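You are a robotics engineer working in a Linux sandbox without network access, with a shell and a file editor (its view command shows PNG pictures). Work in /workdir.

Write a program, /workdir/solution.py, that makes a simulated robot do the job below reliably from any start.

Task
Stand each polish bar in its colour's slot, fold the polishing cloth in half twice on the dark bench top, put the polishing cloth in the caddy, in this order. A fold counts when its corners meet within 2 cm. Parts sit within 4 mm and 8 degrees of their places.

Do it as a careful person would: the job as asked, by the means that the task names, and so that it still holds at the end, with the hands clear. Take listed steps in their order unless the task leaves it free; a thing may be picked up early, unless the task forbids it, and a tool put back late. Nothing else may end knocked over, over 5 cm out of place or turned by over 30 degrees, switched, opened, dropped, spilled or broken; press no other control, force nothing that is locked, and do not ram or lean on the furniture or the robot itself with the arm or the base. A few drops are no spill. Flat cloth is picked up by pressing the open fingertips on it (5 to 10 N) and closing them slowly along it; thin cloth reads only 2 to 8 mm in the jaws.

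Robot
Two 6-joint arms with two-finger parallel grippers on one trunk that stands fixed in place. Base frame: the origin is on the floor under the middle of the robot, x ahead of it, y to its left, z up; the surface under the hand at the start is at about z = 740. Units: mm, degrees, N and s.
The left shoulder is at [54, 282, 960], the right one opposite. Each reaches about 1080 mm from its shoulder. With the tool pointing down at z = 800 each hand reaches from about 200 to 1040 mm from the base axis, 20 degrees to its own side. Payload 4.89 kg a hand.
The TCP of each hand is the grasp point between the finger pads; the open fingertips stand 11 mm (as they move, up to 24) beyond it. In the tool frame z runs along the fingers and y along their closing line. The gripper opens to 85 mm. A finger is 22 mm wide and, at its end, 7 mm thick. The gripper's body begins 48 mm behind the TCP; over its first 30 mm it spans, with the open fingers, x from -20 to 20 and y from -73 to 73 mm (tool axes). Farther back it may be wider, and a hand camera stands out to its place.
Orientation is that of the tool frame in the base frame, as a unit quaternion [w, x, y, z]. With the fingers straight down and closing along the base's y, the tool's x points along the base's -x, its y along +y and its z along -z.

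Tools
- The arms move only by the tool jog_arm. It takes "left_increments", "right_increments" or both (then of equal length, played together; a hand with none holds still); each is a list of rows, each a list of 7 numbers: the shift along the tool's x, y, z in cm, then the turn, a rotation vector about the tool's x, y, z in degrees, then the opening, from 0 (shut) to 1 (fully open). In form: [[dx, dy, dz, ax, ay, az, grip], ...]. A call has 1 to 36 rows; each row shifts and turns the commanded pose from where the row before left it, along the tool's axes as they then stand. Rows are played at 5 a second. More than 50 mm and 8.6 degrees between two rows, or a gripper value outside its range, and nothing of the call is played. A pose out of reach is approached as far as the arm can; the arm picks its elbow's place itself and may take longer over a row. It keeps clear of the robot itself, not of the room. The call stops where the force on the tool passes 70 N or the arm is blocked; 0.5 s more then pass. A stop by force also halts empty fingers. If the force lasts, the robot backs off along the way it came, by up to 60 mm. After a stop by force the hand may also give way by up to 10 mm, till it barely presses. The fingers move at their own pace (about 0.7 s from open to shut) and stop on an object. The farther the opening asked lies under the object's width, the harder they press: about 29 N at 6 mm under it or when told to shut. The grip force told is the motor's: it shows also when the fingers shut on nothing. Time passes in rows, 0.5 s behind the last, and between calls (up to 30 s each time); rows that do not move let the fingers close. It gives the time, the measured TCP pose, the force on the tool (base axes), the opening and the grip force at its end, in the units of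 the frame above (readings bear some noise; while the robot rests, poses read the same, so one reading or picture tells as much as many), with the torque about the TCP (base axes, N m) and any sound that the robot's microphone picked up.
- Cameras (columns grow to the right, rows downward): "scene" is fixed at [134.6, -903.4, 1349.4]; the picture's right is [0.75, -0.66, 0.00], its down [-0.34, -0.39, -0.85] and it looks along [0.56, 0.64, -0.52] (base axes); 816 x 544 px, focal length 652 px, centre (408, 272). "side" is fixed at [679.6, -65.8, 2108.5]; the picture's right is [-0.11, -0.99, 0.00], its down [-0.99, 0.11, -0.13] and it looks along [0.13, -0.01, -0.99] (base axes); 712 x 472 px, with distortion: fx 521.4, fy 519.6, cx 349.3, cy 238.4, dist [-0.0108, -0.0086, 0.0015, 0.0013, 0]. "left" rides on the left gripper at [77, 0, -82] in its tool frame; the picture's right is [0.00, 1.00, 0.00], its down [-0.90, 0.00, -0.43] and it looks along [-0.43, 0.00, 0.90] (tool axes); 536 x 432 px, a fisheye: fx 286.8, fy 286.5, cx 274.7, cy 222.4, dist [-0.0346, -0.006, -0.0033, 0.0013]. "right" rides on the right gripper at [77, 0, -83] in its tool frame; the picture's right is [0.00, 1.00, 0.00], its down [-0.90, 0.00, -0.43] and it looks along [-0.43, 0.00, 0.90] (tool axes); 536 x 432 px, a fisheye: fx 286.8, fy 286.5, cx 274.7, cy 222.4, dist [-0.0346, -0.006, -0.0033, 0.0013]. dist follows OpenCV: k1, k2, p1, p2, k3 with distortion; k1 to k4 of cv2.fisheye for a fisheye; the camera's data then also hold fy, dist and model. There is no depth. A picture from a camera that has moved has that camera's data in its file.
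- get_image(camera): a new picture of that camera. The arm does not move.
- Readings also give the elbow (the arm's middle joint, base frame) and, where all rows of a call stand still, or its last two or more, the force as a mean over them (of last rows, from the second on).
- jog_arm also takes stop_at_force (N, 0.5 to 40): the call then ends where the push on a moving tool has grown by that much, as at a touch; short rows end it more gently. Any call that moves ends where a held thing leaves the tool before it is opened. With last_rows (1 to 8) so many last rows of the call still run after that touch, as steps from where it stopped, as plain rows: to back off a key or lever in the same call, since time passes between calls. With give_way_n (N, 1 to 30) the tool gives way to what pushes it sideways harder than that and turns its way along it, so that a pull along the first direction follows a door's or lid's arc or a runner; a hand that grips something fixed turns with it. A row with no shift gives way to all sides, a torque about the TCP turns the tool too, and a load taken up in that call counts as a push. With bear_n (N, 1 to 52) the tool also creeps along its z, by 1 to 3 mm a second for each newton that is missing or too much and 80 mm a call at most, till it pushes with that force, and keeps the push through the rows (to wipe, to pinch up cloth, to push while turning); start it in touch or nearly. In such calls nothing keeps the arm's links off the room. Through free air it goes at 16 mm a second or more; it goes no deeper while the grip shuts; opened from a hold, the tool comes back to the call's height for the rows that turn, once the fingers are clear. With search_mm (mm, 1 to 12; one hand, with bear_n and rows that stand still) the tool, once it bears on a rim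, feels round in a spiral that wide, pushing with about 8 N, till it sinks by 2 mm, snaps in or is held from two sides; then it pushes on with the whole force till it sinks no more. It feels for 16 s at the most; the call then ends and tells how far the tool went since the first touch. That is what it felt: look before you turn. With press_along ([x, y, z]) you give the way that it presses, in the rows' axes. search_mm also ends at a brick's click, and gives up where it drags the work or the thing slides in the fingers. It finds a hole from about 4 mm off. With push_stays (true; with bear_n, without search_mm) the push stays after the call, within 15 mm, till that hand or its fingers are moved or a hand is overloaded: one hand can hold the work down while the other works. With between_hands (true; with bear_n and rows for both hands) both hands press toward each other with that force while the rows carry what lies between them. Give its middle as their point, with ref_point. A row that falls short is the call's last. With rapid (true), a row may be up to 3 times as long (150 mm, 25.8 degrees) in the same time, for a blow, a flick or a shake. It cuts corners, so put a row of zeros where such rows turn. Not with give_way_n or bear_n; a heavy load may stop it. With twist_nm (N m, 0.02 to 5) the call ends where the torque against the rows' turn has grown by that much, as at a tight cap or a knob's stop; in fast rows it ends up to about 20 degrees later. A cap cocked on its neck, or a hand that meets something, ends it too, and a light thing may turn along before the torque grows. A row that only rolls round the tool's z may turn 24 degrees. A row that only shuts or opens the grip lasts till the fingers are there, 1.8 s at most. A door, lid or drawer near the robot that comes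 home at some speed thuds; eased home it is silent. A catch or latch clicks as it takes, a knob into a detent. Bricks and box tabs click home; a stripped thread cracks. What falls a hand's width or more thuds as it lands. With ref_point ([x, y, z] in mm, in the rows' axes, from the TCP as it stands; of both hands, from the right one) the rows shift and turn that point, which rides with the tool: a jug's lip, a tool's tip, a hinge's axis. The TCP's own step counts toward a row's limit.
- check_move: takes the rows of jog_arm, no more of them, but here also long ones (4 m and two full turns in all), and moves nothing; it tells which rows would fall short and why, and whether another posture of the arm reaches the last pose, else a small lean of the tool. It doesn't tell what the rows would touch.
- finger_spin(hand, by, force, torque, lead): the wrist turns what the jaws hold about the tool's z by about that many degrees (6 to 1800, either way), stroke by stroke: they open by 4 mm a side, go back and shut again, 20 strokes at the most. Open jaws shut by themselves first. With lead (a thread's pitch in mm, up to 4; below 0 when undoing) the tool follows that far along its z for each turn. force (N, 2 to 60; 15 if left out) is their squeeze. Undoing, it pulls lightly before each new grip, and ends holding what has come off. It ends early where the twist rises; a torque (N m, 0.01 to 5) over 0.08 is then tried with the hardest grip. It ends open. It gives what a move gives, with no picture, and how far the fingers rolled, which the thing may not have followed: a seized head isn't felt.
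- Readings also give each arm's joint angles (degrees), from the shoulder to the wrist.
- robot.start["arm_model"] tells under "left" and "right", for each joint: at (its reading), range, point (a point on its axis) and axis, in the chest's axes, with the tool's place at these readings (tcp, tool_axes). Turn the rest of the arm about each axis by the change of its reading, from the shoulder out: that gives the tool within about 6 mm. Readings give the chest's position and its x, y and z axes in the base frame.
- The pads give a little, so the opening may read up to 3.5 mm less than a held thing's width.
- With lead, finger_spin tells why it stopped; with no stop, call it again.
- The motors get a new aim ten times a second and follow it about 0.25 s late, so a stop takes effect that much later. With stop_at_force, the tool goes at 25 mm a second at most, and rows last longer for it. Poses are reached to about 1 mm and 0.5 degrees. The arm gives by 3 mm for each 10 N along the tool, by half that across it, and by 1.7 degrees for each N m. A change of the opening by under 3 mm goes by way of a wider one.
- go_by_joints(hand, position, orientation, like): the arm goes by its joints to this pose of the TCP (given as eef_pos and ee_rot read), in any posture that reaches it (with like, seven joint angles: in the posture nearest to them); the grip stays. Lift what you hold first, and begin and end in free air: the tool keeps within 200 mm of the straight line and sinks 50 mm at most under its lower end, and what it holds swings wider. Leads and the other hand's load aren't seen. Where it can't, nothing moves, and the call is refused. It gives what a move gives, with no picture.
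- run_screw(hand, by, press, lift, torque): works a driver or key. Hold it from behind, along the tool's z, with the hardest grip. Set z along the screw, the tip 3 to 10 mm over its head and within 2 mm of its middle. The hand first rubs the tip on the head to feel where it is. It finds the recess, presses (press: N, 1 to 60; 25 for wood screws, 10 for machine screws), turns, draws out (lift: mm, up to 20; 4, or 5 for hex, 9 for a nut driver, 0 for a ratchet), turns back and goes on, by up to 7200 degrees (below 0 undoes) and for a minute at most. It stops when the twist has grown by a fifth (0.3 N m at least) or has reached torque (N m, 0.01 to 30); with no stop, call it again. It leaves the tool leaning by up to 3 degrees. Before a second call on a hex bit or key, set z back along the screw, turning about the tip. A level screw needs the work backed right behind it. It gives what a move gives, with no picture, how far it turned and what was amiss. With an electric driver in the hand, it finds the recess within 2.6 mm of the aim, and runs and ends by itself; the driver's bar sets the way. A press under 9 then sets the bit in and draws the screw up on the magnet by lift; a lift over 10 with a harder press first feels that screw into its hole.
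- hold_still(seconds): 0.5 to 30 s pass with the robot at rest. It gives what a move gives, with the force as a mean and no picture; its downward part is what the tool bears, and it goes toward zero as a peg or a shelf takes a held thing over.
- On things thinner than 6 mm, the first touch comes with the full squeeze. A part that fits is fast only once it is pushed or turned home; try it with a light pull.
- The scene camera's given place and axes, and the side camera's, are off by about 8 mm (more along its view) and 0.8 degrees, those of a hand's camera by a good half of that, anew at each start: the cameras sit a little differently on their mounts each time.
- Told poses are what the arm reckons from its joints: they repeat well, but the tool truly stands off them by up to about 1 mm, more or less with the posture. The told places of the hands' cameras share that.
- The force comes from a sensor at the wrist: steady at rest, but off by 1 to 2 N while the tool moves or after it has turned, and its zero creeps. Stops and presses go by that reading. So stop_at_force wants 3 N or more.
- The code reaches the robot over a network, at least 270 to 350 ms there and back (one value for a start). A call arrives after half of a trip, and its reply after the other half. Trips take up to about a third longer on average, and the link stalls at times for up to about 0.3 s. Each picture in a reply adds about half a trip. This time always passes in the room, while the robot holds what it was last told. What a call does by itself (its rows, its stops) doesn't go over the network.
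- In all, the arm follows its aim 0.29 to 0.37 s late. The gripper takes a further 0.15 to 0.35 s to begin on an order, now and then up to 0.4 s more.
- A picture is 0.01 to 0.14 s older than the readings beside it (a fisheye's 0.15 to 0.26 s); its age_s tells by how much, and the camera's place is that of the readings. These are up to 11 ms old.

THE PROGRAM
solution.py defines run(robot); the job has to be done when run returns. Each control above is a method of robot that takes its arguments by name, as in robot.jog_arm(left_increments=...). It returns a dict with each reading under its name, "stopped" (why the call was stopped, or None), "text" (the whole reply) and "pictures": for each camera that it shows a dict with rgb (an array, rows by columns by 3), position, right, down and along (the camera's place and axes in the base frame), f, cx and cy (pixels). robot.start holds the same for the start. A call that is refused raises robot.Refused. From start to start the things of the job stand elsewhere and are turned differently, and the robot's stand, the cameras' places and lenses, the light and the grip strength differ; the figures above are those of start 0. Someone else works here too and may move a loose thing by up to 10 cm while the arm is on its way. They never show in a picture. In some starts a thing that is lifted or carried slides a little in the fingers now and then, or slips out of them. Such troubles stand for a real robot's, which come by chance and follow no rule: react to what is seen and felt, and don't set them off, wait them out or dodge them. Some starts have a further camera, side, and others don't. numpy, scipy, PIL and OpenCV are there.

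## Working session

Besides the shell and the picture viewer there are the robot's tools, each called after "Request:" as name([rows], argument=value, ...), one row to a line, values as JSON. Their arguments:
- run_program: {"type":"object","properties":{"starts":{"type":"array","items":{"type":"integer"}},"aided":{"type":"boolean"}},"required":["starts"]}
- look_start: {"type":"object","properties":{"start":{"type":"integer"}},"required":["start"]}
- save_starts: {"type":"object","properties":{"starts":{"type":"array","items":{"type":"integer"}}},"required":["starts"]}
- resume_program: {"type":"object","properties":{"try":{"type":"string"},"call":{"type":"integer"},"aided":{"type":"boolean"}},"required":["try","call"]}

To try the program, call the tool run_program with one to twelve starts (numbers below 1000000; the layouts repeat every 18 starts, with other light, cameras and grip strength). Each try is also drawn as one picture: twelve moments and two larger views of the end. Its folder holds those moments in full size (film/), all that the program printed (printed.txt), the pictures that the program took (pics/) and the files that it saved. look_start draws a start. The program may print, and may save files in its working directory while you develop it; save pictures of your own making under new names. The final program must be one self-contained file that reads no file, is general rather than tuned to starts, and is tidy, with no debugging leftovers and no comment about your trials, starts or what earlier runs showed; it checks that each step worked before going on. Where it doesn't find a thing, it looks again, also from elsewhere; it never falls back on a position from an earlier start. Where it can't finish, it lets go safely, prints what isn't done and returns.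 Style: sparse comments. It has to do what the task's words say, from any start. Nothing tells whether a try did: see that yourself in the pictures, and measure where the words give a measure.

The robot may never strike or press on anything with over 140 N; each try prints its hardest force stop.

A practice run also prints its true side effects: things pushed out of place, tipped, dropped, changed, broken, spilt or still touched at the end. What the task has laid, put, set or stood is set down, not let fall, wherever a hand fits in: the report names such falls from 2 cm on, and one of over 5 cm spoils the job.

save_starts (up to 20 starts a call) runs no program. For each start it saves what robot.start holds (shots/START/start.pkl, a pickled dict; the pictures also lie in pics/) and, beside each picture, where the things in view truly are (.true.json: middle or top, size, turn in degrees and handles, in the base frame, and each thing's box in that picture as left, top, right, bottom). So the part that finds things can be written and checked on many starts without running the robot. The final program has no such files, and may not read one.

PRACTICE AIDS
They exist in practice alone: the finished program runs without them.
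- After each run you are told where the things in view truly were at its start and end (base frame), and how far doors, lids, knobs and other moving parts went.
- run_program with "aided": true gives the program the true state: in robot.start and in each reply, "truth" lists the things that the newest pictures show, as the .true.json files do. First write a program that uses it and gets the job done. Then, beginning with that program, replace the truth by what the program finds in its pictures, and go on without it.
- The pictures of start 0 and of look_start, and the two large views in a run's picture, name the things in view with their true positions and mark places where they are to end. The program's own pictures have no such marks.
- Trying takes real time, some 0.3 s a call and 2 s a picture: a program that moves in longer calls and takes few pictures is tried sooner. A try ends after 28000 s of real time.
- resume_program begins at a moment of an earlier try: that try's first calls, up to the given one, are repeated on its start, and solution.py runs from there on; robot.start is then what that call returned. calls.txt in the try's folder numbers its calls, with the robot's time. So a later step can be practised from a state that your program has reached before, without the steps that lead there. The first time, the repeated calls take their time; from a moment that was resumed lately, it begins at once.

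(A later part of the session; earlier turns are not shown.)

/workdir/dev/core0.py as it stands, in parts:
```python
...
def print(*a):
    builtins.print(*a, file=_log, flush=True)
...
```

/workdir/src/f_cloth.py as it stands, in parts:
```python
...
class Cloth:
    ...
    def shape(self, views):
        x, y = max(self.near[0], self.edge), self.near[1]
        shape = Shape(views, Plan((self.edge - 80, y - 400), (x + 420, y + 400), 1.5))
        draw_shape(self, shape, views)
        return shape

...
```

```bash
cd /workdir; cat src/f_cloth.py
```

```text
# ---------------------------------------------------------------- handling the cloth

CLOTH = np.array([298.0, 328.0])
OVERHANG = 21.0  # the cloth is slid this far past the bench's edge, where the jaws can take it flat
TOE_IN, TAKING, LANDING, TRAILING = 15.0, 65.0, 55.0, -40.0
OUTWARD, BEHIND, INWARD = 1, 0, -1  # where the hand's camera is


class Mishap(Exception):
    """The cloth has left a hand, or an arm did not get to its place."""


def holding(hand, point, roll=0.0, opening=0.0, turned=0.0, lean=TOE_IN, camera=OUTWARD):
    """The pose with the fingertips at this point, swung forward by roll or as far as the reach needs."""
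    side = camera * SIDE[hand]
    yaw, options = turned - 90 * side, []
    for tilt in range(0, max(int(70 - roll), 1), 3):
        axes = turn([0, -tilt, 0]) @ tool(yaw, lean, roll * side)
        options.append(np.append(pose(point - tip_length(opening) * axes[:, 2], *angles_of(axes, yaw)), opening))
        if reach_margin(hand, options[-1]) > 3:
            break
    return max(options, key=lambda p: reach_margin(hand, p))


class Cloth:
    def __init__(self, bench):
        self.bench, self.arms, self.edge = bench, bench.arms, bench.edge
        self.holders, self.near = [], None
        self.side = -np.sign(bench.caddy.centre[1])
        self.inner, self.outer = HANDS[::-1] if self.side > 0 else HANDS

    def middle(self, span, y=0.0):
        """The place nearest to y at which two hands this far apart work clear of the caddy."""
        least = (self.side * self.bench.caddy.corners()[:, 1]).max() + 115 + span / 2
        return self.side * max(least, min(self.side * y, 300 - span / 2))

    def tips(self, hand):
        return self.arms.pose[hand][:3] + tip_length(self.arms.width(hand)) * self.arms.axes(hand)[:, 2]

    def holds(self, hand):
        return 0.6 < self.arms.width(hand) < 20

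    def follow(self, *steps, **options):
        """Moves the hands through the steps together, and makes sure that they still hold the cloth."""
        stop = self.arms.move({hand: [step[hand] for step in steps] for hand in steps[0]}, **options)
        held, self.holders = self.holders, list(filter(self.holds, self.holders))
        if held != self.holders:
            note('SLIP', held, self.holders)
            raise Mishap
        return stop

    def approach(self, goals):
        self.arms.travel(goals, 860, park=not self.holders)
        if any(dist(self.arms.pose[hand][:3], goal[:3]) > 15 for hand, goal in goals.items()):
            note('SHORT', goals)
            raise Mishap

    def shape(self, views):
        x, y = max(self.near[0], self.edge), self.near[1]
        shape = Shape(views, Plan((self.edge - 80, y - 400), (x + 420, y + 400), 1.5))
        draw_shape(self, shape, views)
        return shape

    def search(self):
        self.let_go(self.holders)
        for offset in (None, (0, 0, 0), (40, 80, 30)):
            if offset:
                self.bench.survey(SURVEY[:2] + SURVEY[-1:], offset)
            shape, self.bench.views = Shape(self.bench.views, Plan((self.edge - 40, -750), (1350, 750), 4)), []
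            if shape.found:
                self.near = shape.near()
                return
        raise Failure("the cloth was not found")

    def look(self, hands=HANDS, width=300.0, depths=(-0.5,)):
        """The cloth as seen from over its front side, moved on by the depths as shares of the camera's height."""
        height, aside = (320, max(width / 2 - 60, 90)) if len(hands) > 1 else (440, -15)
        for _ in range(4):
            if self.near is None:
                self.search()
            views, before = [], self.near
            for depth in depths:
                roll = max(-40 * depth, 0)
                x, z = min(before[0] + depth * height + 1.6 * roll, 880), BENCH + height - 92
                goals = {h: holding(h, (x, before[1] + SIDE[h] * aside, z), roll, 85, lean=5) for h in hands}
                self.arms.travel(goals, park=not self.holders)
                views += [self.arms.look(hand) for hand in hands]
            shape = self.shape(views)
            self.near = shape.near() if shape.found else None
            if shape.found and abs(self.near[0] - before[0] - 25) < 100 and abs(self.near[1] - before[1]) < 70:
                return shape
        raise Failure("the cloth could not be made out")

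    def tow(self, spots, pivot, goal, turned=None):
        """Slides the cloth under the fingertips till the pivot is at the goal; a hand that holds it goes along."""
        arms, along = self.arms, {}
        opening, camera = (85, BEHIND) if turned is not None and len(spots) == 1 else (0, OUTWARD)
        turned = turned or 0.0
        for hand in self.holders:
            start = self.tips(hand)
            span = start[:2] + (goal[0] - pivot[0], 0) - goal
            along[hand] = start, at(goal + unit(span) * min(np.linalg.norm(span), dist(start[:2], pivot)), start[2])

        def step(t, z):
            spin, poses = turn(t * turned * UP)[:2, :2], {}
            for hand, spot in spots.items():
                x, y = pivot + t * (goal - pivot) + spin @ (spot - pivot)
                poses[hand] = holding(hand, (max(x, self.edge + 14), y, BENCH + z[hand]), 0, opening, (t - 0.5) * turned, 0, camera)
            return poses

        def level(z):
            return dict.fromkeys(spots, z)

        self.approach(step(0, level(75)))
        self.follow(step(0, level(18)), step=20)
        rest = {hand: arms.force(hand)[2] for hand in spots}
        self.follow(step(0, level(1)), step=5)
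        z = {hand: 1 - np.clip(0.3 * (5 - arms.force(hand)[2] + rest[hand]), -8, 3) for hand in spots}
        note('press', *z.values())
        self.follow(*(step(t, z) | {h: holding(h, a + t * (b - a), TRAILING) for h, (a, b) in along.items()}
                      for t in np.linspace(0, 1, 2 + int(abs(turned) / 10))), step=13, spin=4)
        self.follow(step(1, level(70)), step=24)
        self.near = self.near + goal - pivot

    def clamp(self, ys, **posture):
        """Shuts the jaws flat on the cloth where it stands out over the edge; returns whether all of them hold it."""
        def step(x, height, opening, roll=TAKING):
            return {hand: holding(hand, (self.edge + x, y, BENCH + height), roll, opening, **posture) for hand, y in ys.items()}

        self.approach(step(-60, 110, 70, 30))
        self.follow(step(-70, 6, 70))
        if not self.follow(step(-3, 6, 70), step=14):
            self.follow(step(-3, 6, 0), least=6)
            dbg(self.arms, ys)
            if all(map(self.holds, ys)):
                self.holders += list(ys)
                return True
            self.follow(step(-3, 6, 40), least=4)
        self.follow(step(-70, 6, 40), step=14)
        return False

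    def let_go(self, hands, opening=16):
        """Opens the jaws a little and draws them off the cloth the way they point."""
        hands, self.holders = list(hands), [hand for hand in self.holders if hand not in hands]
        steps = [{}, {}, {}]
        for hand in hands:
            back = -tool(self.arms.pose[hand][3], 0, self.arms.pose[hand][5])[:, 2]
            lift, away = 0.3 * opening * np.hypot(*back[:2]) * UP, 30 * unit(back * (1, 1, 0.4))
            for step, offset in zip(steps, (lift, lift + away, lift + 1.3 * away + 60 * UP)):
                step[hand] = np.append(shifted(self.arms.pose[hand], offset), opening)
        for step in steps * bool(hands):
            if self.follow(step, step=20, least=4):
                self.follow(step, step=10)

    def line(self, x, height, span, roll=0.0, y=None):
        """Both hands side by side."""
        y = self.middle(span) if y is None else y
        return {h: holding(h, (self.edge + x, y + SIDE[h] * span / 2, BENCH + height), roll) for h in HANDS}

    def draw_on(self, span, length, far):
        """Lets the cloth hang before the bench and draws it over the edge, which smooths its free end."""
        self.follow(self.line(-70, length + 25, span), self.line(-70, 130, span), self.line(far, 110, span, TRAILING / 2), step=26)
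        self.near = np.array([self.edge + 10, self.middle(span)])

    def lay_down(self, span, far):
        self.follow(self.line(far + 45, 55, span, TRAILING), self.line(far + 70, 11, span, TRAILING), step=18)

    def lay_from_one(self):
        """Hangs the cloth over the bench and draws it out."""
        hand, = self.holders
        start, run = np.array([self.edge + 20, self.middle(300) - 90 * SIDE[hand]]), np.array([330, 240 * SIDE[hand]])
        here = self.tips(hand)
        self.arms.travel({OTHER[hand]: parked(OTHER[hand], 90 * SIDE[hand])}, park=False)
        if here[2] < BENCH + 100:
            self.follow({hand: holding(hand, here + (10, 0, 70), 40)}, {hand: holding(hand, at(here + (50, 0, 0), BENCH + 300))}, step=30)
        self.follow(*({hand: holding(hand, at(start + t * run, BENCH + 450 - 370 * t), TRAILING * t)} for t in (0, 0.33, 0.67, 1)), step=30)
        self.near = start + 0.2 * run

    def lay_from_two(self):
        """Stretches the cloth between the hands and lays it out; the hand that has held it longer lets go."""
        here = {hand: self.tips(hand) for hand in HANDS}
        span = max(dist(here["left"][:2], here["right"][:2]) - 8, 110)
        y = (here["left"][1] + here["right"][1]) / 2
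        lifted = {h: holding(h, at(here[h], BENCH + 110), 40 * (h == self.holders[1])) for h in HANDS}
        self.follow(lifted, self.line(40, 370, span, y=y), step=28)
        self.follow(self.line(40, 370, 430, y=y), step=2.5, stop_at_force=4)
        span = dist(*map(self.tips, HANDS)) - 10
        length = float(np.interp(span, (200, 270, 310, 370), (340, 315, 290, 250)))
        note('stretched', span + 10)
        self.follow(self.line(40, 370, span, y=y), step=10)
        self.draw_on(span, length, length - 95)
        self.lay_down(span, length - 95)
        self.let_go(self.holders[:1], 30)

    def spread(self):
        """Takes the tip that trails behind, hand after hand, till two neighbouring corners are held and the cloth lies open."""
        laid = not self.holders
        for _ in range(40):
            try:
                if self.holders and not laid:
                    self.lay_from_two() if len(self.holders) > 1 else self.lay_from_one()
                hand, laid = OTHER[self.holders[0]] if self.holders else self.outer, True
                shape = self.look([hand])
                corners, flaws = shape.front()
                if flaws.max() < 25 and 270 < dist(*corners) < 350 and shape.area > 0.7 * CLOTH.prod():
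                    return self.let_go(self.holders, 30)
                tip = shape.extreme(180 - 10 * SIDE[hand])
                goal = np.array([self.edge - OVERHANG - 3, self.middle(0, tip[1])])
                for holder in self.holders:
                    goal[1] += SIDE[hand] * max(130 - SIDE[hand] * (goal[1] - self.tips(holder)[1]), 0)
                if abs(tip[0] - goal[0]) > 8 or abs(tip[1] - goal[1]) > 30:
                    self.tow({hand: shape.inside((max(tip[0] + 50, self.edge + 25), tip[1]), 14)}, tip, goal)
                else:
                    laid = not self.clamp({hand: shape.inside((self.edge - 10, tip[1]), 10)[1]})
            except Mishap:
                laid = False
        raise Failure("the cloth could not be spread out")

    def present(self, width, length):
        """Slides the cloth's front side out over the edge; returns its corners and their flaws, or None."""
        least, out = np.inf, self.edge - OVERHANG + 4 * (width > 220)
        for attempt in range(7):
            corners, flaws = self.look(width=width).front()
            across, pivot, least = corners[0] - corners[1], corners.mean(0), np.minimum(least, flaws)
            note('front', corners, flaws, TC())
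            if flaws.max() > 35 or abs(np.linalg.norm(across) - width) > 45:
                return None
            goal = np.array([out, self.middle(width - 60, pivot[1])])
            short, slack = corners[:, 0] - out + 0.5, 3 + min(attempt, 3)
            if np.abs(short).max() < slack and abs(pivot[1] - goal[1]) < 20:
                return corners, least
            if short.min() < -slack:  # cloth buckles when pushed, so it is drawn back by its far part
                depth, goal[0] = min(length - 70, 220), out + 14
            else:
                depth, goal[0] = max(55, self.edge + 25 - corners[:, 0].min()), out + 6 * (short.max() > 20)
            onward = depth * heading(bearing(across) - 90)[:2]
            spots = {h: corner + onward - 35 * SIDE[h] * unit(across) for h, corner in zip(HANDS, corners)}
            self.tow(spots if width > 220 else {self.inner: pivot + onward}, pivot, goal, 90 - bearing(across))
        return None

    def fold(self, width, length=None, tolerance=np.inf):
        """Takes the front side, draws the cloth onto the bench and brings that side back onto the trailing one.

        Returns the cloth's width and length, or None. Where corners are flawed, the cloth is only turned over."""
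        front = self.present(width, length or CLOTH[0])
        if front is None:
            return None
        corners, flaws = front
        width = dist(*corners)
        length = length or CLOTH[int(width < CLOTH.mean())]
        ys = {hand: corner[1] - SIDE[hand] * (19 + 1.3 * max(flaw - 7, 0)) for hand, corner, flaw in zip(HANDS, corners, flaws)}
        if not self.clamp(ys):
            return None
        offsets = np.array([self.tips(hand)[:2] for hand in HANDS]) - corners - (2, 0)
        note('offsets', offsets)
        span, y, run = ys["left"] - ys["right"], np.mean(list(ys.values())), length - 2 * offsets[:, 0].mean()
        self.follow(self.line(5, 45, span, 55, y), self.line(30, 130, span, 25, y), self.line(30, length, span), step=26)
        self.draw_on(span, length, length - 48)
        self.follow(self.line(48 + run / 2, 10 + 0.4 * run, span), step=20)
        shape = self.shape([self.arms.look(hand) for hand in HANDS])
        if not shape.found:
            raise Mishap
        ends, end_flaws = shape.front()
        note('ends', ends, end_flaws, width, dist(*ends), TC())
        if max(*flaws, *end_flaws, abs(dist(*ends) - width) / 2) > tolerance:
            self.lay_down(span, length - 55)
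            self.let_go(HANDS, 30)
            return None
        goals = (ends + offsets).mean(0) + np.outer((1, -1), unit(np.subtract(*(ends + offsets)))) * span / 2
        self.follow(*({h: holding(h, at(goal + (ahead * run, 0), BENCH + 11 + rise * run), roll) for h, goal in zip(HANDS, goals)}
                      for ahead, rise, roll in ((0.45, 0.39, 5), (0.3, 0.31, 30), (0.12, 0.15, 50), (0, 0, LANDING))), step=14)
        dbg(self.arms, HANDS)
        self.let_go(HANDS)
        self.near = ends.mean(0)
        return width, length

    def check_fold(self, width, length):
        """The cloth's shape if it lies halved with no layer standing out, else None."""
        shape = self.look(width=width, depths=(0, length / 640))
        return shape if shape.fills(width, length / 2) else None

    def fold_strip(self, shape):
        """Turns the once folded cloth end on and folds it again."""
        (width, length), angle = shape.box()
        degrees = self.side * (wrap(45 - self.side * angle, 180) - 45)
        if abs(degrees) > 25:
            goal, back = np.array([self.edge + length / 2 + 8, self.middle(180)]), turn(-degrees * UP)[:2, :2]
            self.tow({hand: shape.centre + SIDE[hand] * back @ (115 * self.side, 42) for hand in HANDS}, shape.centre, goal, degrees)
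            self.near = goal - (length / 2, 0)
        return self.fold(width, length)

    def turn_crease_to_front(self, shape):
        goal = np.array([self.edge + 120, self.middle(110, shape.centre[1])])
        self.tow({self.inner: shape.centre}, shape.centre, goal, 180)
        self.near = goal - (80, 0)

    def pinch_up(self, shape):
        """Lifts the cloth off the caddy by a spot that is clear of its walls."""
        hand, caddy = self.inner, self.bench.caddy
        points = shape.plan.points(BENCH + CADDY_FLOOR)[shape.depth > 0]
        room = np.maximum(caddy.gap(points), (TRAY / 2 - np.abs(caddy.local(points)[:, :2] - (TRAY_X, 0))).min(1))
        spot = points[(np.minimum(shape.depth[shape.depth > 0], 50) + 2 * np.minimum(room, 70)).argmax()]

        def above(height, opening):
            return {hand: holding(hand, spot + height * UP, 0, opening, lean=0, camera=BEHIND)}

        self.approach(above(110, 60))
        self.follow(above(-12, 60), step=5, stop_at_force=5)
        self.arms.go(hand, np.append(self.arms.pose[hand], 0), least=14, bear_n=8)
        self.holders = [hand] * self.holds(hand)
        self.follow(above(150, 0), above(400, 0), step=24)

    def lay_in_tray(self, length):
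        """Carries the cloth to the caddy and draws it over the wall, which keeps its layers together."""
        bench, hand = self.bench, self.inner
        here, free = self.tips(hand), length - OVERHANG
        way = max(wrap(bench.caddy.yaw + np.array([90, -90])), key=lambda a: self.side * heading(a)[1])

        def held(point, roll, turned=0.0):
            return {hand: holding(hand, point, roll, 0, turned, 0, INWARD)}

        def over(ahead, height, roll):
            return held(bench.tray() + (ahead + length / 2 - free + 6) * heading(way) + height * UP, roll, way)

        self.follow(held(here + (8, 0, 40), 55), held(here + (35, 0, 125), 25), held(here + (70, 0, free + 40), 0),
                    over(210, free + 25, 0), step=20)
        self.follow(over(195, free + 5, 5), over(125, free - 30, 20), over(55, 70, 30), over(12, 38, 30), over(0, 20, 26), step=12)
        self.follow(over(0, 10, 26), step=5, stop_at_force=6)
        self.let_go([hand], 22)

    def put_away(self, width, length):
        """Returns whether the cloth lies folded in the tray; if it lies there badly, it is taken out again."""
        bench, hand = self.bench, self.inner
        locate_caddy(bench, hand)
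        front = self.present(width, length)
        if front is None or not self.clamp({hand: front[0][:, 1].mean()}, lean=0, camera=INWARD):
            return False
        with contextlib.suppress(Mishap):
            self.lay_in_tray(length)
        self.near = None
        for _ in range(3):
            view, tray = locate_caddy(bench, hand), bench.tray()
            shape = Shape([view], Plan(tray[:2] - 240, tray[:2] + 240, 1.5), tray[2] + 8)
            if not shape.found or bench.caddy.gap(shape.plan.points(tray[2])[shape.depth > 0]).min() > 40:
                return False
            beyond = np.abs((shape.outline - tray[:2]) @ bench.caddy.axes[:2, :2]) - TRAY / 2
            note('IN TRAY', beyond.max(), TC(), gaps())
            if beyond.max() < 2 and shape.fills(width, length, 5) and not FORCE_REDO.pop():
                return True
            self.pinch_up(shape)
            if self.holders:
                return False
        raise Failure("the cloth lies untidily in the caddy")

    def while_folded(self, size, step):
        """Tries the step a few times, as long as the cloth is seen to lie folded."""
        for _ in range(3):
            shape = self.check_fold(*size)
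            try:
                result = shape and step(shape)
            except Mishap:
                result = None
            if result or self.holders or shape is None:
                return result
        return None

    def finish(self, strip):
        note('FOLD1', self.arms.robot.n)
        square = self.while_folded(strip, self.fold_strip)
        note('FOLD2', self.arms.robot.n, square)
        shape = square and self.check_fold(*square)
        if not shape:
            return False
        width, length = square
        self.turn_crease_to_front(shape)
        return self.while_folded(square, lambda _: self.put_away(width, length / 2))

    def pack(self):
        for attempt in range(9):
            self.spread()
            note('OPEN', self.arms.robot.n, TC())
            try:
                strip = self.fold(CLOTH.mean(), tolerance=11 + attempt)
                if strip and self.finish(strip):
                    return
            except Mishap:
                pass
        raise Failure("the cloth could not be folded")
```

```bash
cd /workdir; ls runs | tail -12; ls runs/025*1008*; cat dev/lg.sh dev/rep.py dev/t14.py dev/sheet.py dev/shapes.py
```

```text
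021_start9
022_start10
023_start10
024_start8
025_start1001
025_start1005
025_start1008
025_start1009
025_start1010
025_start1011
025_start1012
025_start1013
calls.txt
film
film.png
log.txt
pics
printed.txt
shape_0123.png
shape_0130.png
shape_0137.png
shape_0147.png
shape_0149.png
shape_0156.png
shape_0171.png
shape_0178.png
shape_0193.png
shape_0199.png
shape_0207.png
shape_0215.png
shape_0226.png
shape_0238.png
shape_0246.png
shape_0254.png
shape_0265.png
shape_0277.png
shape_0289.png
shape_0294.png
shape_0302.png
shape_0310.png
solution.py
state.pkl
views.pkl
#!/bin/sh
# lg.sh dir [from-pattern]
sed -n "/${2:-.}/,\$p" /workdir/runs/$1/log.txt | grep "#" | grep -v "press\|INTOOL\|# shape" | sed 's/, /,/g; s/\.0\b//g; s/^ *# //' | cut -c1-${W:-170}
import sys,glob,re
for d in sorted(glob.glob(f'/workdir/runs/{sys.argv[1]}_start*'),key=lambda s:int(s.split('start')[-1])):
    L=open(d+'/log.txt').read().split('\n'); out=[]; n=0
    for l in L:
        m=re.match(r'\[(\d+)\]',l); n=m[1] if m else n
        if 'left the tool' in l and m and l.split()[2]==l.split('(')[-1][0]: out.append(f'slip@{n}')
        if 'blocked' in l and m: out.append(f'BLOCK@{n}')
        l=l.strip()[2:] if l.strip().startswith('#') else ''
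        if l.startswith('BARS DONE'): out.append(f'|bars{n}|')
        if l.startswith('found'): out.append('f:'+l.split()[1].split('[')[0])
        if l.startswith('stretched'): out.append('s'+l.split()[1][:3])
        if l.startswith('OPEN'): out.append(f'OPEN{n}')
        if l.startswith(('SLIP','SHORT','UNTANGLE','RELOCATED','Traceback')): out.append(l.split()[0]+f'@{n}')
        if l.startswith('front'): out.append('.')
        if l.startswith('ends'): out.append('e'+'/'.join(str(round(float(x))) for x in re.search(r'\]\] \[(.*?)\]',l)[1].split(',')))
        if l.startswith('CHECK'):
            g=sorted(int(x) for x in re.findall(r'\d\d:(\d+)',l)); m=re.match(r'CHECK \[.*?\] \[(.*?)\] (\S+)',l)
            out.append(f"C({m[1].replace(' ','')} {m[2]} g{g[1] if g[2]>100 else g[-1]})")
        if l.startswith('IN TRAY'): out.append('TRAY'+l.split()[2][:5])
    print(d.split('start')[-1],f'n={n}',' '.join(out).replace('. .','..').replace('. .','..'))
import sys
exec(open('/workdir/dev/off.py').read())
ims=[]
for st in sys.argv[3:]:
    V=loadrun(f'runs/{sys.argv[1]}_start{st}')
    for n in list(V)[-int(sys.argv[2]):]:
        im=big(V[n],0.72)[::-1,::-1].copy(); cv2.putText(im,f's{st} {n}',(3,16),0,.55,(255,255,255),2); ims.append(im)
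grid(ims,int(sys.argv[2]))
import sys
exec(open('/workdir/dev/off.py').read())
V=loadrun(sys.argv[1]); cols=int(sys.argv[2]); s=float(sys.argv[3]); ims=[]
for n in (map(int,sys.argv[4:]) if len(sys.argv)>4 else list(V)[12:]):
    im=big(V[n],s)[::-1,::-1].copy(); cv2.putText(im,str(n),(3,16),0,.55,(255,255,255),2); ims.append(im)
grid(ims,cols)
import sys,glob,cv2,numpy as np
# shapes.py RUN scale first count cols starts...
run=sys.argv[1]; s=float(sys.argv[2]); first=int(sys.argv[3]); count=int(sys.argv[4]); cols=int(sys.argv[5]); rows=[]; n=int(330*s)
for st in sys.argv[6:]:
    fs=sorted(glob.glob(f'/workdir/runs/{run}_start{st}/shape_*.png'))
    fs=fs[first:first+count] if first>=0 else fs[-count:]
    ims=[cv2.resize(cv2.imread(f),(n,n),interpolation=cv2.INTER_AREA) for f in fs]
    while len(ims)%cols: ims.append(np.zeros((n,n,3),np.uint8))
    rows+=[np.hstack(ims[k:k+cols]) for k in range(0,len(ims),cols)]
cv2.imwrite('/workdir/dev/t.png',np.vstack(rows))
```

```bash
cd /workdir; d=$(ls -d runs/025*1008*/); sed -n '/FOLD1/,$p' $d/log.txt | cut -c1-260
```

```text
   # FOLD1 232
[233] t=489/1580 l n=13 p=[597.0,83.2,979.1] F=[0.3,0.1,-0.9] w=85.0 gf=0.0  
[233] t=489/1580 r n=13 p=[596.3,-97.7,979.2] F=[-0.1,0.6,0.0] w=85.0 gf=0.1  
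[234] look left [([[594,141,742],[602,-154,745],[597,-152,744],[598,139,741]],0.5,751.0)]
[235] look right [([[594,141,742],[602,-154,745],[597,-152,744],[598,139,741]],0.5,751.0)]
[236] t=492/1588 l n=6 p=[760.3,83.6,979.0] F=[0.4,-0.1,-0.4] w=85.0 gf=0.1  
[236] t=492/1588 r n=6 p=[760.7,-97.9,978.5] F=[-0.3,0.4,-0.2] w=85.0 gf=0.0  
[237] look left [([[594,141,742],[602,-154,745],[597,-152,744],[598,139,741]],0.5,751.0)]
[238] look right [([[594,141,742],[602,-154,745],[597,-152,744],[598,139,741]],0.5,751.0)]
   # shape 238 49.30 0.50 rss 251
   # CHECK [170.8, 298.9] [6.8, 3.9] 0.97 01:295 02:293 03:5 12:5 13:293 23:291 [[594.0, 141.0, 742.0], [602.0, -154.0, 745.0], [597.0, -152.0, 744.0], [598.0, 139.0, 741.0]]
[239] t=496/1596 l n=9 p=[638.1,109.2,839.3] F=[1.8,-0.5,-0.5] w=0.0 gf=24.4  
[239] t=496/1596 r n=9 p=[724.8,-119.9,839.5] F=[0.7,-0.9,-0.9] w=0.0 gf=25.1  
[240] t=498/1599 l n=3 p=[638.7,110.2,782.1] F=[2.1,-0.1,-0.3] w=0.0 gf=24.7  
[240] t=498/1599 r n=3 p=[725.0,-119.1,781.6] F=[0.8,-0.6,-0.6] w=0.0 gf=24.7  
[241] t=500/1604 l n=4 p=[638.6,110.1,766.1] F=[2.2,-1.1,2.6] w=0.0 gf=24.5  
[241] t=500/1604 r n=4 p=[725.1,-119.3,766.2] F=[0.6,-0.9,1.5] w=0.0 gf=25.0  
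   # press 0.37 0.13
[242] t=507/1643 l n=31 p=[868.5,42.7,766.0] F=[-2.2,2.1,5.6] w=0.0 gf=24.4  
[242] t=507/1643 r n=31 p=[638.2,-41.9,766.1] F=[-1.7,0.6,5.1] w=0.0 gf=25.0  
[243] t=509/1649 l n=3 p=[868.9,41.7,830.4] F=[0.1,0.6,-2.2] w=0.0 gf=24.6  
[243] t=509/1649 r n=3 p=[638.7,-42.2,831.7] F=[-2.0,2.8,0.3] w=0.0 gf=25.3  
[244] t=512/1655 l n=14 p=[471.5,91.0,978.3] F=[0.1,-0.1,0.7] w=85.0 gf=0.0  
[244] t=512/1655 r n=14 p=[472.9,-91.9,978.6] F=[1.6,2.0,-0.9] w=85.0 gf=0.1  
[245] look left [([[899,88,742],[602,80,745],[601,83,744],[898,84,741]],0.51,751.0)]
[246] look right [([[899,88,742],[602,80,745],[601,83,744],[898,84,741]],0.51,751.0)]
   # shape 246 49.81 0.51 rss 252
   # front [[604.3, 84.5], [605.3, -80.5]] [3.3, 2.9] [[899.0, 88.0, 742.0], [602.0, 80.0, 745.0], [601.0, 83.0, 744.0], [898.0, 84.0, 741.0]]
[247] t=518/1663 l n=17 p=[558.8,480.6,1001.8] F=[0.7,-0.1,-1.8] w=85.0 gf=0.2  
[247] t=518/1663 r n=17 p=[659.5,3.1,825.6] F=[-4.7,6.0,0.9] w=85.0 gf=0.0  
[248] t=520/1666 r n=3 p=[659.9,2.7,768.7] F=[-4.4,4.9,1.0] w=85.0 gf=0.0  
[249] t=521/1670 r n=4 p=[660.0,1.8,753.0] F=[-5.0,5.0,4.0] w=85.0 gf=0.3  
   # press 0.40
[250] t=523/1678 r n=3 p=[636.3,2.7,752.8] F=[-2.3,6.1,4.4] w=85.0 gf=0.3  
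[251] t=524/1688 r n=3 p=[635.5,2.0,819.0] F=[-4.5,5.5,0.7] w=85.0 gf=0.0  
[252] t=529/1694 l n=19 p=[447.9,92.6,978.1] F=[-0.2,-0.6,-0.3] w=85.0 gf=0.0  
[252] t=529/1694 r n=19 p=[448.1,-88.3,978.1] F=[1.4,2.1,-0.7] w=85.0 gf=0.0  
[253] look left [([[868,90,742],[591,88,745],[578,89,741],[870,85,741]],0.5,763.0)]
[254] look right [([[868,90,742],[591,88,745],[578,89,741],[870,85,741]],0.5,763.0)]
   # shape 254 50.19 0.50 rss 252
   # front [[576.6, 92.0], [573.3, -77.0]] [4.1, 4.4] [[868.0, 90.0, 742.0], [591.0, 88.0, 745.0], [578.0, 89.0, 741.0], [870.0, 85.0, 741.0]]
[255] t=532/1701 l n=6 p=[528.9,76.5,862.9] F=[-1.3,0.1,0.3] w=70.0 gf=0.0  
[255] t=532/1701 r n=6 p=[527.1,-62.6,863.0] F=[1.8,2.1,-0.8] w=70.3 gf=0.0  
[256] t=534/1703 l n=5 p=[512.5,77.0,752.4] F=[-1.7,-1.5,2.1] w=70.0 gf=0.1  
[256] t=534/1703 r n=5 p=[513.7,-61.7,751.9] F=[4.9,5.0,-2.4] w=70.3 gf=0.1  
[257] t=536/1705 l n=5 p=[579.9,77.8,752.8] F=[-2.6,-1.7,1.0] w=70.0 gf=0.0  
[257] t=536/1705 r n=5 p=[579.3,-61.8,752.7] F=[4.0,5.1,-2.6] w=70.3 gf=0.1  
[258] t=539/1712 l n=6 p=[572.3,79.5,755.6] F=[-1.8,-1.2,2.6] w=2.4 gf=31.0  
[258] t=539/1712 r n=6 p=[572.0,-63.5,756.0] F=[5.5,5.3,-2.5] w=2.4 gf=31.1  
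[259] look left [([[868,90,742],[590,89,748],[579,90,752],[870,85,741]],0.5,758.0)]
   # INTOOL left 1 [14.1, 0.6, 16.2] 2 [12.1, -0.4, 4.6] w 2.40
[260] look right [([[868,90,742],[590,89,748],[579,90,752],[870,85,741]],0.5,758.0)]
   # INTOOL right 1 [-142.2, -0.1, 58.5] 2 [-146.2, 0.9, 47.5] w 2.40
   # offsets [[14.6, -18.6], [17.7, 19.7]]
[261] t=543/1736 l n=13 p=[624.5,71.0,1062.2] F=[0.7,0.3,-1.9] w=2.4 gf=30.7  
[261] t=543/1736 r n=13 p=[625.4,-71.8,1061.6] F=[0.0,0.2,0.2] w=2.4 gf=31.1  
[262] t=549/1760 l n=25 p=[851.8,70.9,872.5] F=[0.6,0.2,-2.0] w=2.4 gf=30.5  
[262] t=549/1760 r n=25 p=[852.9,-71.1,873.5] F=[-1.4,-0.7,1.4] w=2.4 gf=30.7  
[263] t=551/1767 l n=4 p=[776.9,71.1,879.6] F=[1.2,-0.3,-1.5] w=2.4 gf=30.6  
[263] t=551/1767 r n=4 p=[776.6,-71.6,879.9] F=[-0.2,0.3,1.1] w=2.4 gf=31.1  
[264] look left [([[620,72,741],[777,80,859],[777,81,873],[630,75,744]],0.31,874.0)]
[265] look right [([[620,72,741],[778,80,859],[777,81,873],[630,75,744]],0.31,874.0)]
   # shape 265 27.93 0.31 rss 252
   # ends [[621.0, 74.0], [623.4, -86.3]] [2.7, 2.8] 169.02 160.34 [[620.0, 72.0, 741.0], [778.0, 80.0, 859.0], [777.0, 81.0, 873.0], [630.0, 75.0, 744.0]]
[266] t=556/1791 l n=16 p=[616.3,65.5,765.6] F=[-1.2,-0.9,1.5] w=2.4 gf=30.8  
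[266] t=556/1791 r n=16 p=[622.5,-77.7,764.4] F=[4.8,4.4,-1.5] w=2.4 gf=31.1  
[267] look left [([[620,72,741],[633,74,754],[622,76,760],[628,75,743]],0.26,764.0)]
   # INTOOL left 1 [13.5, 0.1, 17.4] 3 [15.1, -11.7, 19.3] w 2.40
[268] look right [([[620,72,741],[633,74,754],[622,76,761],[628,75,743]],0.26,764.0)]
   # INTOOL right 0 [-141.6, 20.3, 49.9] 1 [-142.7, 2.2, 53.5] w 2.40
[269] t=559/1804 l n=4 p=[615.9,65.3,769.0] F=[-1.6,-0.9,1.0] w=16.1 gf=0.1  
[269] t=559/1804 r n=4 p=[623.0,-77.6,768.5] F=[4.9,3.9,-0.2] w=15.7 gf=0.0  
[270] t=561/1810 l n=4 p=[588.1,65.9,777.9] F=[-0.2,-1.3,0.7] w=16.1 gf=0.1  
[270] t=561/1810 r n=4 p=[593.6,-78.5,775.9] F=[4.3,4.2,-1.9] w=15.7 gf=0.2  
[271] t=563/1811 l n=4 p=[578.3,65.0,840.2] F=[-1.3,-1.1,0.7] w=16.1 gf=0.1  
[271] t=563/1811 r n=4 p=[585.3,-77.6,838.7] F=[3.9,4.0,-2.2] w=15.7 gf=0.1  
   # FOLD2 271 (169.01810819101695, 298.9357604980469)
[272] t=566/1814 l n=13 p=[621.4,85.7,979.7] F=[1.3,-0.1,-1.2] w=85.0 gf=0.0  
[272] t=566/1814 r n=13 p=[621.8,-97.4,979.4] F=[-0.6,0.3,0.3] w=85.0 gf=0.0  
[273] look left [([[620,73,741],[629,74,748],[617,76,748],[628,76,742]],0.26,763.0)]
[274] look right [([[620,73,741],[629,74,748],[617,76,748],[628,76,742]],0.26,763.0)]
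[275] t=570/1821 l n=6 p=[772.3,85.7,978.4] F=[0.5,0.4,-1.4] w=85.0 gf=0.1  
[275] t=570/1821 r n=6 p=[772.0,-97.9,979.3] F=[-0.3,0.0,0.3] w=85.0 gf=0.0  
[276] look left [([[620,73,741],[629,74,748],[617,76,748],[628,76,742]],0.26,763.0)]
[277] look right [([[620,73,741],[629,74,748],[617,76,748],[628,76,742]],0.26,763.0)]
   # shape 277 24.24 0.26 rss 252
   # CHECK [148.3, 170.4] [-1.2, 1.4] 0.96 01:11 02:8 03:9 12:12 13:6 23:13 [[620.0, 73.0, 741.0], [629.0, 74.0, 748.0], [617.0, 76.0, 748.0], [628.0, 76.0, 742.0]]
[278] t=577/1833 l n=26 p=[560.1,478.9,1001.9] F=[1.1,-0.2,-0.4] w=85.0 gf=0.1  
[278] t=577/1833 r n=26 p=[690.8,-8.6,825.3] F=[-7.9,9.8,2.1] w=85.0 gf=0.0  
[279] t=579/1836 r n=3 p=[690.8,-8.8,769.5] F=[-7.9,9.8,2.2] w=85.0 gf=0.0  
[280] t=580/1844 r n=4 p=[690.5,-8.5,755.0] F=[-8.8,9.3,8.8] w=85.8 gf=0.8  
   # press 1.48
[281] t=587/1881 r n=29 p=[703.2,-8.6,753.9] F=[-4.5,5.6,8.5] w=86.4 gf=2.8  
[282] t=594/1928 r n=29 p=[715.0,-8.3,753.8] F=[-0.9,1.0,7.9] w=86.8 gf=3.4  
[283] t=596/1936 r n=3 p=[715.5,-9.0,776.4] F=[0.0,-0.2,0.1] w=85.0 gf=0.2  stopped in row 3 (right hand): the held thing left the tool; the comma
[284] t=600/1941 l n=15 p=[636.6,82.6,979.9] F=[0.8,0.2,-1.0] w=85.0 gf=0.1  
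[284] t=600/1941 r n=15 p=[635.7,-100.1,978.3] F=[0.0,0.3,0.4] w=85.0 gf=0.0  
[285] look left [([[779,-93,741],[772,-93,748],[784,-95,748],[772,-95,743]],0.26,763.0)]
[286] look right [([[779,-93,741],[772,-93,748],[784,-95,748],[772,-95,743]],0.26,763.0)]
[287] t=603/1948 l n=6 p=[785.0,82.5,978.3] F=[0.3,-0.1,-1.4] w=85.0 gf=0.1  
[287] t=603/1948 r n=6 p=[785.5,-99.0,978.2] F=[-0.7,0.3,0.1] w=85.0 gf=0.1  
[288] look left [([[779,-93,741],[772,-93,748],[784,-95,748],[772,-95,743]],0.26,763.0)]
[289] look right [([[779,-93,741],[772,-93,748],[784,-95,748],[772,-95,743]],0.26,763.0)]
   # shape 289 24.48 0.26 rss 252
   # CHECK [151.3, 169.1] [1.8, 0.0] 0.96 01:10 02:9 03:8 12:12 13:5 23:13 [[779.0, -93.0, 741.0], [772.0, -93.0, 748.0], [784.0, -95.0, 748.0], [772.0, -95.0, 743.0]]
[290] t=608/1958 r n=14 p=[794.0,-370.3,959.2] F=[-4.1,5.3,1.5] w=85.0 gf=0.0  
[291] look right [([[779,-93,741],[772,-93,748],[784,-95,748],[772,-95,743]],0.26,763.0)]
   # caddy wood[842.7, -370.5, 758.0] yaw-0.2 q1.00 E[-0.3, -0.5, 0.0],-0.2,tilt0 wood[842.9, -370.6, 758.0] yaw-0.2 q0.98 E[-0.1, -0.6, 0.0],-0.2,tilt0
[292] t=612/1966 l n=16 p=[504.6,83.9,979.3] F=[0.5,-0.5,0.1] w=85.0 gf=0.2  
[292] t=612/1966 r n=16 p=[504.2,-98.9,978.9] F=[1.5,1.2,-0.8] w=85.0 gf=0.1  
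[293] look left [([[779,-93,741],[772,-93,748],[784,-95,748],[772,-95,743]],0.26,763.0)]
[294] look right [([[779,-93,741],[772,-93,748],[784,-95,748],[772,-95,743]],0.26,763.0)]
   # shape 294 25.02 0.26 rss 252
   # front [[648.0, 78.7], [640.8, -84.5]] [1.6, 6.2] [[779.0, -93.0, 741.0], [772.0, -93.0, 748.0], [784.0, -95.0, 748.0], [772.0, -95.0, 743.0]]
[295] t=618/1976 l n=17 p=[560.6,480.0,1000.1] F=[1.1,-0.2,-1.9] w=85.0 gf=0.1  
[295] t=618/1976 r n=17 p=[698.6,-4.8,826.0] F=[-3.9,5.2,1.5] w=85.0 gf=0.0  
[296] t=620/1978 r n=3 p=[699.6,-5.4,768.5] F=[-4.2,5.1,1.2] w=85.0 gf=0.1  
[297] t=621/1983 r n=4 p=[699.7,-5.2,754.6] F=[-4.8,4.8,5.7] w=85.0 gf=1.3  
   # press 0.85
[298] t=624/2000 r n=6 p=[637.7,-2.4,754.2] F=[-0.9,4.7,8.4] w=85.8 gf=1.2  
[299] t=625/2011 r n=3 p=[633.8,-2.9,817.0] F=[-3.8,5.0,1.0] w=85.0 gf=0.0  
[300] t=630/2019 l n=19 p=[446.9,83.2,978.4] F=[-1.1,0.1,-1.2] w=85.0 gf=0.0  
[300] t=630/2019 r n=19 p=[447.9,-98.8,977.7] F=[1.8,1.7,-0.4] w=85.0 gf=0.0  
[301] look left [([[721,-88,741],[712,-88,748],[725,-89,748],[714,-90,743]],0.26,761.0)]
[302] look right [([[721,-88,741],[712,-88,748],[725,-89,748],[714,-90,743]],0.26,761.0)]
   # shape 302 25.45 0.26 rss 252
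   # front [[581.6, 79.9], [581.0, -82.6]] [0.8, 4.3] [[721.0, -88.0, 741.0], [712.0, -88.0, 748.0], [725.0, -89.0, 748.0], [714.0, -90.0, 743.0]]
[303] t=636/2030 l n=17 p=[561.3,480.3,1001.3] F=[1.0,0.3,-1.2] w=85.0 gf=0.0  
[303] t=636/2030 r n=17 p=[636.2,-2.1,826.5] F=[-4.2,4.6,1.6] w=85.0 gf=0.0  
[304] t=637/2032 r n=3 p=[636.4,-1.8,768.4] F=[-3.9,5.0,1.4] w=85.0 gf=0.0  
[305] t=639/2040 r n=4 p=[636.5,-0.9,754.6] F=[-5.5,4.6,6.0] w=85.0 gf=1.0  
   # press 0.88
[306] t=640/2049 r n=2 p=[632.4,-1.2,754.2] F=[-0.7,5.0,8.7] w=85.8 gf=1.3  
[307] t=642/2056 r n=3 p=[628.2,-1.8,816.3] F=[-3.9,5.1,0.9] w=85.0 gf=0.0  
[308] t=647/2062 l n=19 p=[440.8,86.5,977.5] F=[-1.1,-0.3,-0.3] w=85.0 gf=0.0  
[308] t=647/2062 r n=19 p=[439.3,-93.4,979.0] F=[1.9,1.8,-0.6] w=85.0 gf=0.1  
[309] look left [([[717,-88,741],[708,-88,748],[721,-89,748],[710,-90,743]],0.26,756.0)]
[310] look right [([[717,-88,741],[708,-88,748],[721,-89,748],[710,-90,743]],0.26,756.0)]
   # shape 310 25.91 0.26 rss 252
   # front [[574.7, 80.1], [573.0, -83.2]] [1.9, 3.4] [[717.0, -88.0, 741.0], [708.0, -88.0, 748.0], [721.0, -89.0, 748.0], [710.0, -90.0, 743.0]]
[311] t=655/2077 l n=32 p=[560.6,479.7,1000.2] F=[0.7,-0.7,-0.7] w=85.0 gf=0.0  
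[311] t=655/2077 r n=32 p=[527.8,-2.0,862.5] F=[-6.8,8.3,4.2] w=70.3 gf=0.1  
[312] t=657/2079 r n=5 p=[512.5,-1.1,752.4] F=[-5.3,6.4,6.2] w=70.3 gf=0.0  
[313] t=659/2081 r n=5 p=[578.7,-2.1,753.4] F=[-5.6,6.4,5.9] w=70.3 gf=0.0  
[314] t=661/2087 r n=6 p=[571.9,-1.9,756.1] F=[-4.6,6.6,5.5] w=8.8 gf=30.9  
[315] look right [([[716,-88,741],[706,-88,748],[721,-89,748],[709,-90,743]],0.26,762.0)]
   # INTOOL right 1 [-85.9, 49.6, 125.0] 3 [-87.9, 46.3, 129.9] w 8.80
[316] t=668/2133 r n=25 p=[819.1,-208.3,925.9] F=[-4.6,5.1,0.5] w=3.1 gf=30.4  
[317] t=674/2174 r n=25 p=[821.5,-428.6,789.2] F=[-5.3,2.8,3.8] w=3.1 gf=30.6  
[318] t=676/2183 r n=2 p=[820.4,-429.3,783.9] F=[0.1,0.7,2.9] w=3.5 gf=30.4 {'stop_at_force': 6} stopped in row 2 (right hand): the force on the tool changed by as muc
[319] t=677/2189 r n=4 p=[819.5,-428.6,785.6] F=[0.2,0.2,-0.4] w=22.4 gf=0.1  
[320] t=679/2194 r n=4 p=[820.5,-452.8,805.7] F=[-0.2,0.0,-0.5] w=22.4 gf=0.0  
[321] t=681/2195 r n=4 p=[820.6,-458.9,871.4] F=[0.2,0.0,-0.7] w=22.4 gf=0.1  
[322] t=683/2198 r n=7 p=[793.3,-370.7,960.8] F=[1.5,1.8,-2.4] w=85.0 gf=0.0  
[323] look right [([[903,-308,749],[884,-299,760],[896,-294,756],[897,-302,749]],0.26,768.0)]
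   # caddy wood[843.0, -371.0, 758.0] yaw-0.2 q0.96 E[-0.0, -1.0, 0.0],-0.2,tilt0 wood[842.7, -370.5, 758.0] yaw-0.2 q1.00 E[-0.3, -0.5, 0.0],-0.2,tilt0
   # IN TRAY -14.27 [[903.0, -308.0, 749.0], [884.0, -299.0, 760.0], [896.0, -294.0, 756.0], [897.0, -302.0, 749.0]] 01:24 02:17 03:8 12:14 13:17 23:11
   # CHECK [153.0, 171.2] [3.5, 2.2] 0.93 01:24 02:17 03:8 12:14 13:17 23:11 [[903.0, -308.0, 749.0], [884.0, -299.0, 760.0], [896.0, -294.0, 756.0], [897.0, -302.0, 749.0]]
[324] t=688/2203 l n=14 p=[600.2,329.3,1029.8] F=[4.1,-1.6,-0.2] w=85.0 gf=0.0  
[324] t=688/2203 r n=14 p=[599.4,-330.9,1029.6] F=[1.7,2.2,-2.1] w=85.0 gf=0.0  
```

```bash
cd /workdir; for s in 1005 1009 1010 1011 1012; do echo == $s; d=$(ls -d runs/025*$s*/); sed -n '/FOLD1/,$p' $d/log.txt | grep "look\|FOLD\|TRAY\|slip\|left the" | grep -v "look left" | cut -c1-150 | uniq -f3; done; python3 dev/t14.py 025 1 1005 1008 1009 1010 1011 1012; python3 - <<'E'
import cv2,numpy as np
im=cv2.imread('/workdir/dev/t.png'); print(im.shape)
h=im.shape[0]//6
ims=[im[k*h:(k+1)*h] for k in range(6)]
cv2.imwrite('/workdir/dev/t.png',np.vstack([np.hstack(ims[:3]),np.hstack(ims[3:])]))
E
```

```text
== 1005
   # FOLD1 313
[316] look right [([[653,178,746],[656,-115,746],[654,-114,744],[658,179,741]],0.49,751.0)]
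[327] look right [([[947,90,745],[653,80,746],[652,82,743],[947,86,741]],0.5,751.0)]
[335] look right [([[926,88,745],[630,81,746],[631,83,738],[926,84,741]],0.5,752.0)]
[343] look right [([[921,88,745],[626,81,745],[627,83,736],[921,85,741]],0.51,752.0)]
[349] look right [([[920,89,745],[627,81,754],[628,84,752],[920,85,741]],0.52,755.0)]
[354] look right [([[681,96,741],[827,82,873],[826,84,874],[683,94,743]],0.3,874.0)]
[357] look right [([[681,96,741],[681,95,762],[681,98,760],[681,94,743]],0.25,762.0)]
   # FOLD2 360 (166.86063989030035, 297.220947265625)
[363] look right [([[678,96,741],[674,95,751],[674,98,748],[678,94,743]],0.26,757.0)]
[372] t=790/2191 r n=3 p=[765.6,7.5,774.8] F=[1.7,-0.1,0.3] w=85.3 gf=0.1  stopped in row 3 (right hand): the held thing left the tool; the comma
[375] look right [([[820,-83,741],[825,-81,751],[825,-83,748],[821,-79,743]],0.26,757.0)]
[391] look right [([[769,-65,741],[774,-62,750],[774,-64,748],[769,-61,743]],0.26,755.0)]
[399] look right [([[762,-67,741],[766,-66,750],[767,-67,748],[762,-64,743]],0.27,752.0)]
[404] look right [([[760,-68,741],[762,-66,750],[765,-68,748],[760,-65,743]],0.26,765.0)]
[412] look right [([[943,-252,749],[951,-251,757],[951,-247,750],[934,-247,749]],0.26,769.0)]
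   # IN TRAY -15.83 [[943.0, -252.0, 749.0], [951.0, -251.0, 757.0], [951.0, -247.0, 750.0], [934.0, -247.0, 749.0]] 01:11 02:9 03:10 12:8 13:19 23:17
== 1009
   # FOLD1 247
[250] look right [([[601,153,750],[594,-139,746],[596,-140,745],[602,150,741]],0.52,752.0)]
[261] look right [([[895,85,751],[601,80,745],[599,77,745],[892,85,741]],0.52,751.0)]
[269] look right [([[871,85,751],[577,81,745],[574,78,742],[869,85,741]],0.52,751.0)]
[277] look right [([[870,83,751],[575,83,745],[573,79,742],[867,83,741]],0.53,751.0)]
[283] look right [([[868,83,751],[575,83,753],[573,79,753],[866,84,741]],0.52,755.0)]
[288] look right [([[635,88,741],[776,81,874],[775,78,878],[641,88,743]],0.3,878.0)]
[291] look right [([[635,88,741],[638,86,761],[636,83,761],[640,88,742]],0.25,764.0)]
   # FOLD2 294 (169.65443361078326, 301.5434265136719)
[297] look right [([[630,88,741],[627,85,749],[625,82,749],[634,88,743]],0.26,761.0)]
[306] t=611/1816 r n=3 p=[714.9,1.8,777.3] F=[0.5,-0.2,0.6] w=84.8 gf=0.1  stopped in row 3 (right hand): the held thing left the tool; the comma
[309] look right [([[778,-87,741],[782,-83,749],[784,-80,749],[774,-86,743]],0.26,761.0)]
[325] look right [([[716,-80,741],[720,-76,749],[722,-74,749],[712,-80,743]],0.26,757.0)]
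[333] look right [([[713,-80,741],[717,-77,749],[719,-74,749],[710,-80,743]],0.27,754.0)]
[338] look right [([[713,-81,741],[714,-76,749],[718,-74,749],[709,-80,743]],0.26,761.0)]
[346] look right [([[909,-356,749],[902,-352,759],[905,-351,757],[904,-355,750]],0.26,771.0)]
   # IN TRAY -10.26 [[909.0, -356.0, 749.0], [902.0, -352.0, 759.0], [905.0, -351.0, 757.0], [904.0, -355.0, 750.0]] 01:13 02:10 03:5 12:4 13:10 23:8
== 1010
   # FOLD1 253
[256] look right [([[600,150,748],[602,-142,748],[602,-142,746],[606,148,742]],0.5,751.0)]
[267] look right [([[897,88,746],[603,80,746],[601,78,746],[895,81,741]],0.51,750.0)]
[275] look right [([[876,85,747],[582,81,745],[580,79,744],[875,80,741]],0.51,750.0)]
[283] look right [([[870,84,747],[577,81,744],[574,79,742],[869,79,741]],0.51,750.0)]
[289] look right [([[869,84,746],[577,81,754],[575,80,753],[868,79,741]],0.51,757.0)]
[294] look right [([[632,89,741],[777,83,872],[776,81,876],[637,87,743]],0.3,876.0)]
[297] look right [([[632,89,741],[638,86,761],[635,85,762],[637,87,743]],0.25,767.0)]
   # FOLD2 300 (169.2760991757997, 298.5)
[303] look right [([[628,89,741],[627,87,750],[625,85,750],[631,87,743]],0.26,761.0)]
[315] look right [([[777,-88,741],[780,-85,749],[782,-84,748],[776,-86,743]],0.26,760.0)]
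[331] look right [([[718,-81,741],[721,-78,749],[722,-76,749],[716,-78,743]],0.25,757.0)]
[339] look right [([[713,-82,741],[715,-79,749],[717,-77,749],[711,-79,743]],0.26,752.0)]
[344] look right [([[712,-82,741],[712,-78,750],[716,-77,750],[711,-79,743]],0.25,767.0)]
[352] look right [([[901,-353,749],[897,-352,758],[900,-350,756],[896,-350,750]],0.25,769.0)]
   # IN TRAY -11.18 [[901.0, -353.0, 749.0], [897.0, -352.0, 758.0], [900.0, -350.0, 756.0], [896.0, -350.0, 750.0]] 01:10 02:8 03:6 12:4 13:8 23:7
== 1011
   # FOLD1 292
[295] look right [([[601,153,746],[593,-141,746],[591,-140,744],[602,149,742]],0.51,750.0)]
[306] look right [([[898,90,746],[602,82,746],[601,83,745],[894,89,742]],0.51,751.0)]
[314] look right [([[877,84,746],[581,83,745],[579,84,742],[874,83,742]],0.52,750.0)]
[322] look right [([[875,83,746],[579,83,745],[577,84,742],[871,82,742]],0.53,750.0)]
[328] look right [([[872,83,746],[579,83,753],[578,84,752],[869,82,742]],0.53,757.0)]
[333] look right [([[631,84,741],[779,83,872],[778,84,876],[637,85,743]],0.3,876.0)]
[336] look right [([[630,84,741],[632,82,760],[630,84,759],[635,85,742]],0.25,763.0)]
   # FOLD2 339 (166.82935515628603, 299.0030212402344)
[342] look right [([[623,83,741],[619,81,749],[618,82,747],[626,84,743]],0.26,759.0)]
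[354] look right [([[781,-89,741],[785,-86,749],[787,-88,747],[777,-89,743]],0.26,758.0)]
[370] look right [([[718,-87,741],[722,-84,749],[724,-86,747],[715,-87,743]],0.26,757.0)]
[378] look right [([[712,-87,741],[716,-83,749],[718,-85,747],[709,-86,743]],0.26,754.0)]
[386] look right [([[730,-86,741],[734,-82,749],[736,-84,747],[727,-85,743]],0.27,758.0)]
[394] look right [([[719,-87,741],[722,-84,749],[724,-85,747],[715,-87,743]],0.26,756.0)]
[402] look right [([[716,-85,741],[719,-81,749],[722,-83,747],[713,-84,743]],0.27,754.0)]
[407] look right [([[715,-85,741],[716,-81,749],[719,-82,747],[712,-84,743]],0.26,766.0)]
[415] look right [([[902,-353,749],[896,-347,757],[900,-346,755],[898,-350,750]],0.26,768.0)]
   # IN TRAY -11.87 [[902.0, -353.0, 749.0], [896.0, -347.0, 757.0], [900.0, -346.0, 755.0], [898.0, -350.0, 750.0]] 01:12 02:9 03:5 12:5 13:8 23:7
== 1012
   # FOLD1 308
[311] look right [([[602,149,741],[609,-146,746],[607,-146,748],[600,145,745]],0.52,753.0)]
[322] look right [([[900,87,741],[602,82,746],[603,84,747],[896,88,744]],0.52,752.0)]
[330] look right [([[878,88,741],[581,82,746],[582,84,747],[875,89,745]],0.52,751.0)]
[338] look right [([[873,88,741],[575,81,744],[576,83,746],[869,89,745]],0.52,750.0)]
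[344] look right [([[871,88,741],[576,82,754],[576,84,755],[868,89,745]],0.52,756.0)]
[349] look right [([[630,93,742],[777,83,877],[778,85,874],[631,92,741]],0.29,877.0)]
[352] look right [([[630,93,743],[629,92,762],[630,95,762],[631,92,741]],0.25,765.0)]
   # FOLD2 355 (167.64701938705875, 299.173095703125)
[358] look right [([[625,92,742],[622,93,750],[625,96,751],[627,92,741]],0.26,757.0)]
[367] t=747/2286 r n=3 p=[714.6,6.1,774.8] F=[0.8,0.5,-0.4] w=85.2 gf=0.0  stopped in row 3 (right hand): the held thing left the tool; the comma
[370] look right [([[778,-81,742],[781,-82,749],[778,-84,751],[775,-82,741]],0.26,756.0)]
[386] look right [([[719,-72,742],[722,-73,750],[718,-76,751],[716,-73,741]],0.26,753.0)]
[394] look right [([[717,-70,742],[720,-71,750],[716,-74,751],[714,-71,741]],0.27,754.0)]
[399] look right [([[716,-70,742],[718,-70,751],[713,-74,750],[714,-71,741]],0.26,757.0)]
[407] look right [([[898,-301,750],[898,-299,759],[899,-302,759],[898,-307,749]],0.26,767.0)]
   # IN TRAY -17.29 [[898.0, -301.0, 750.0], [898.0, -299.0, 759.0], [899.0, -302.0, 759.0], [898.0, -307.0, 749.0]] 01:9 02:9 03:6 12:3 13:13 23:11
(1866, 386, 3)
```

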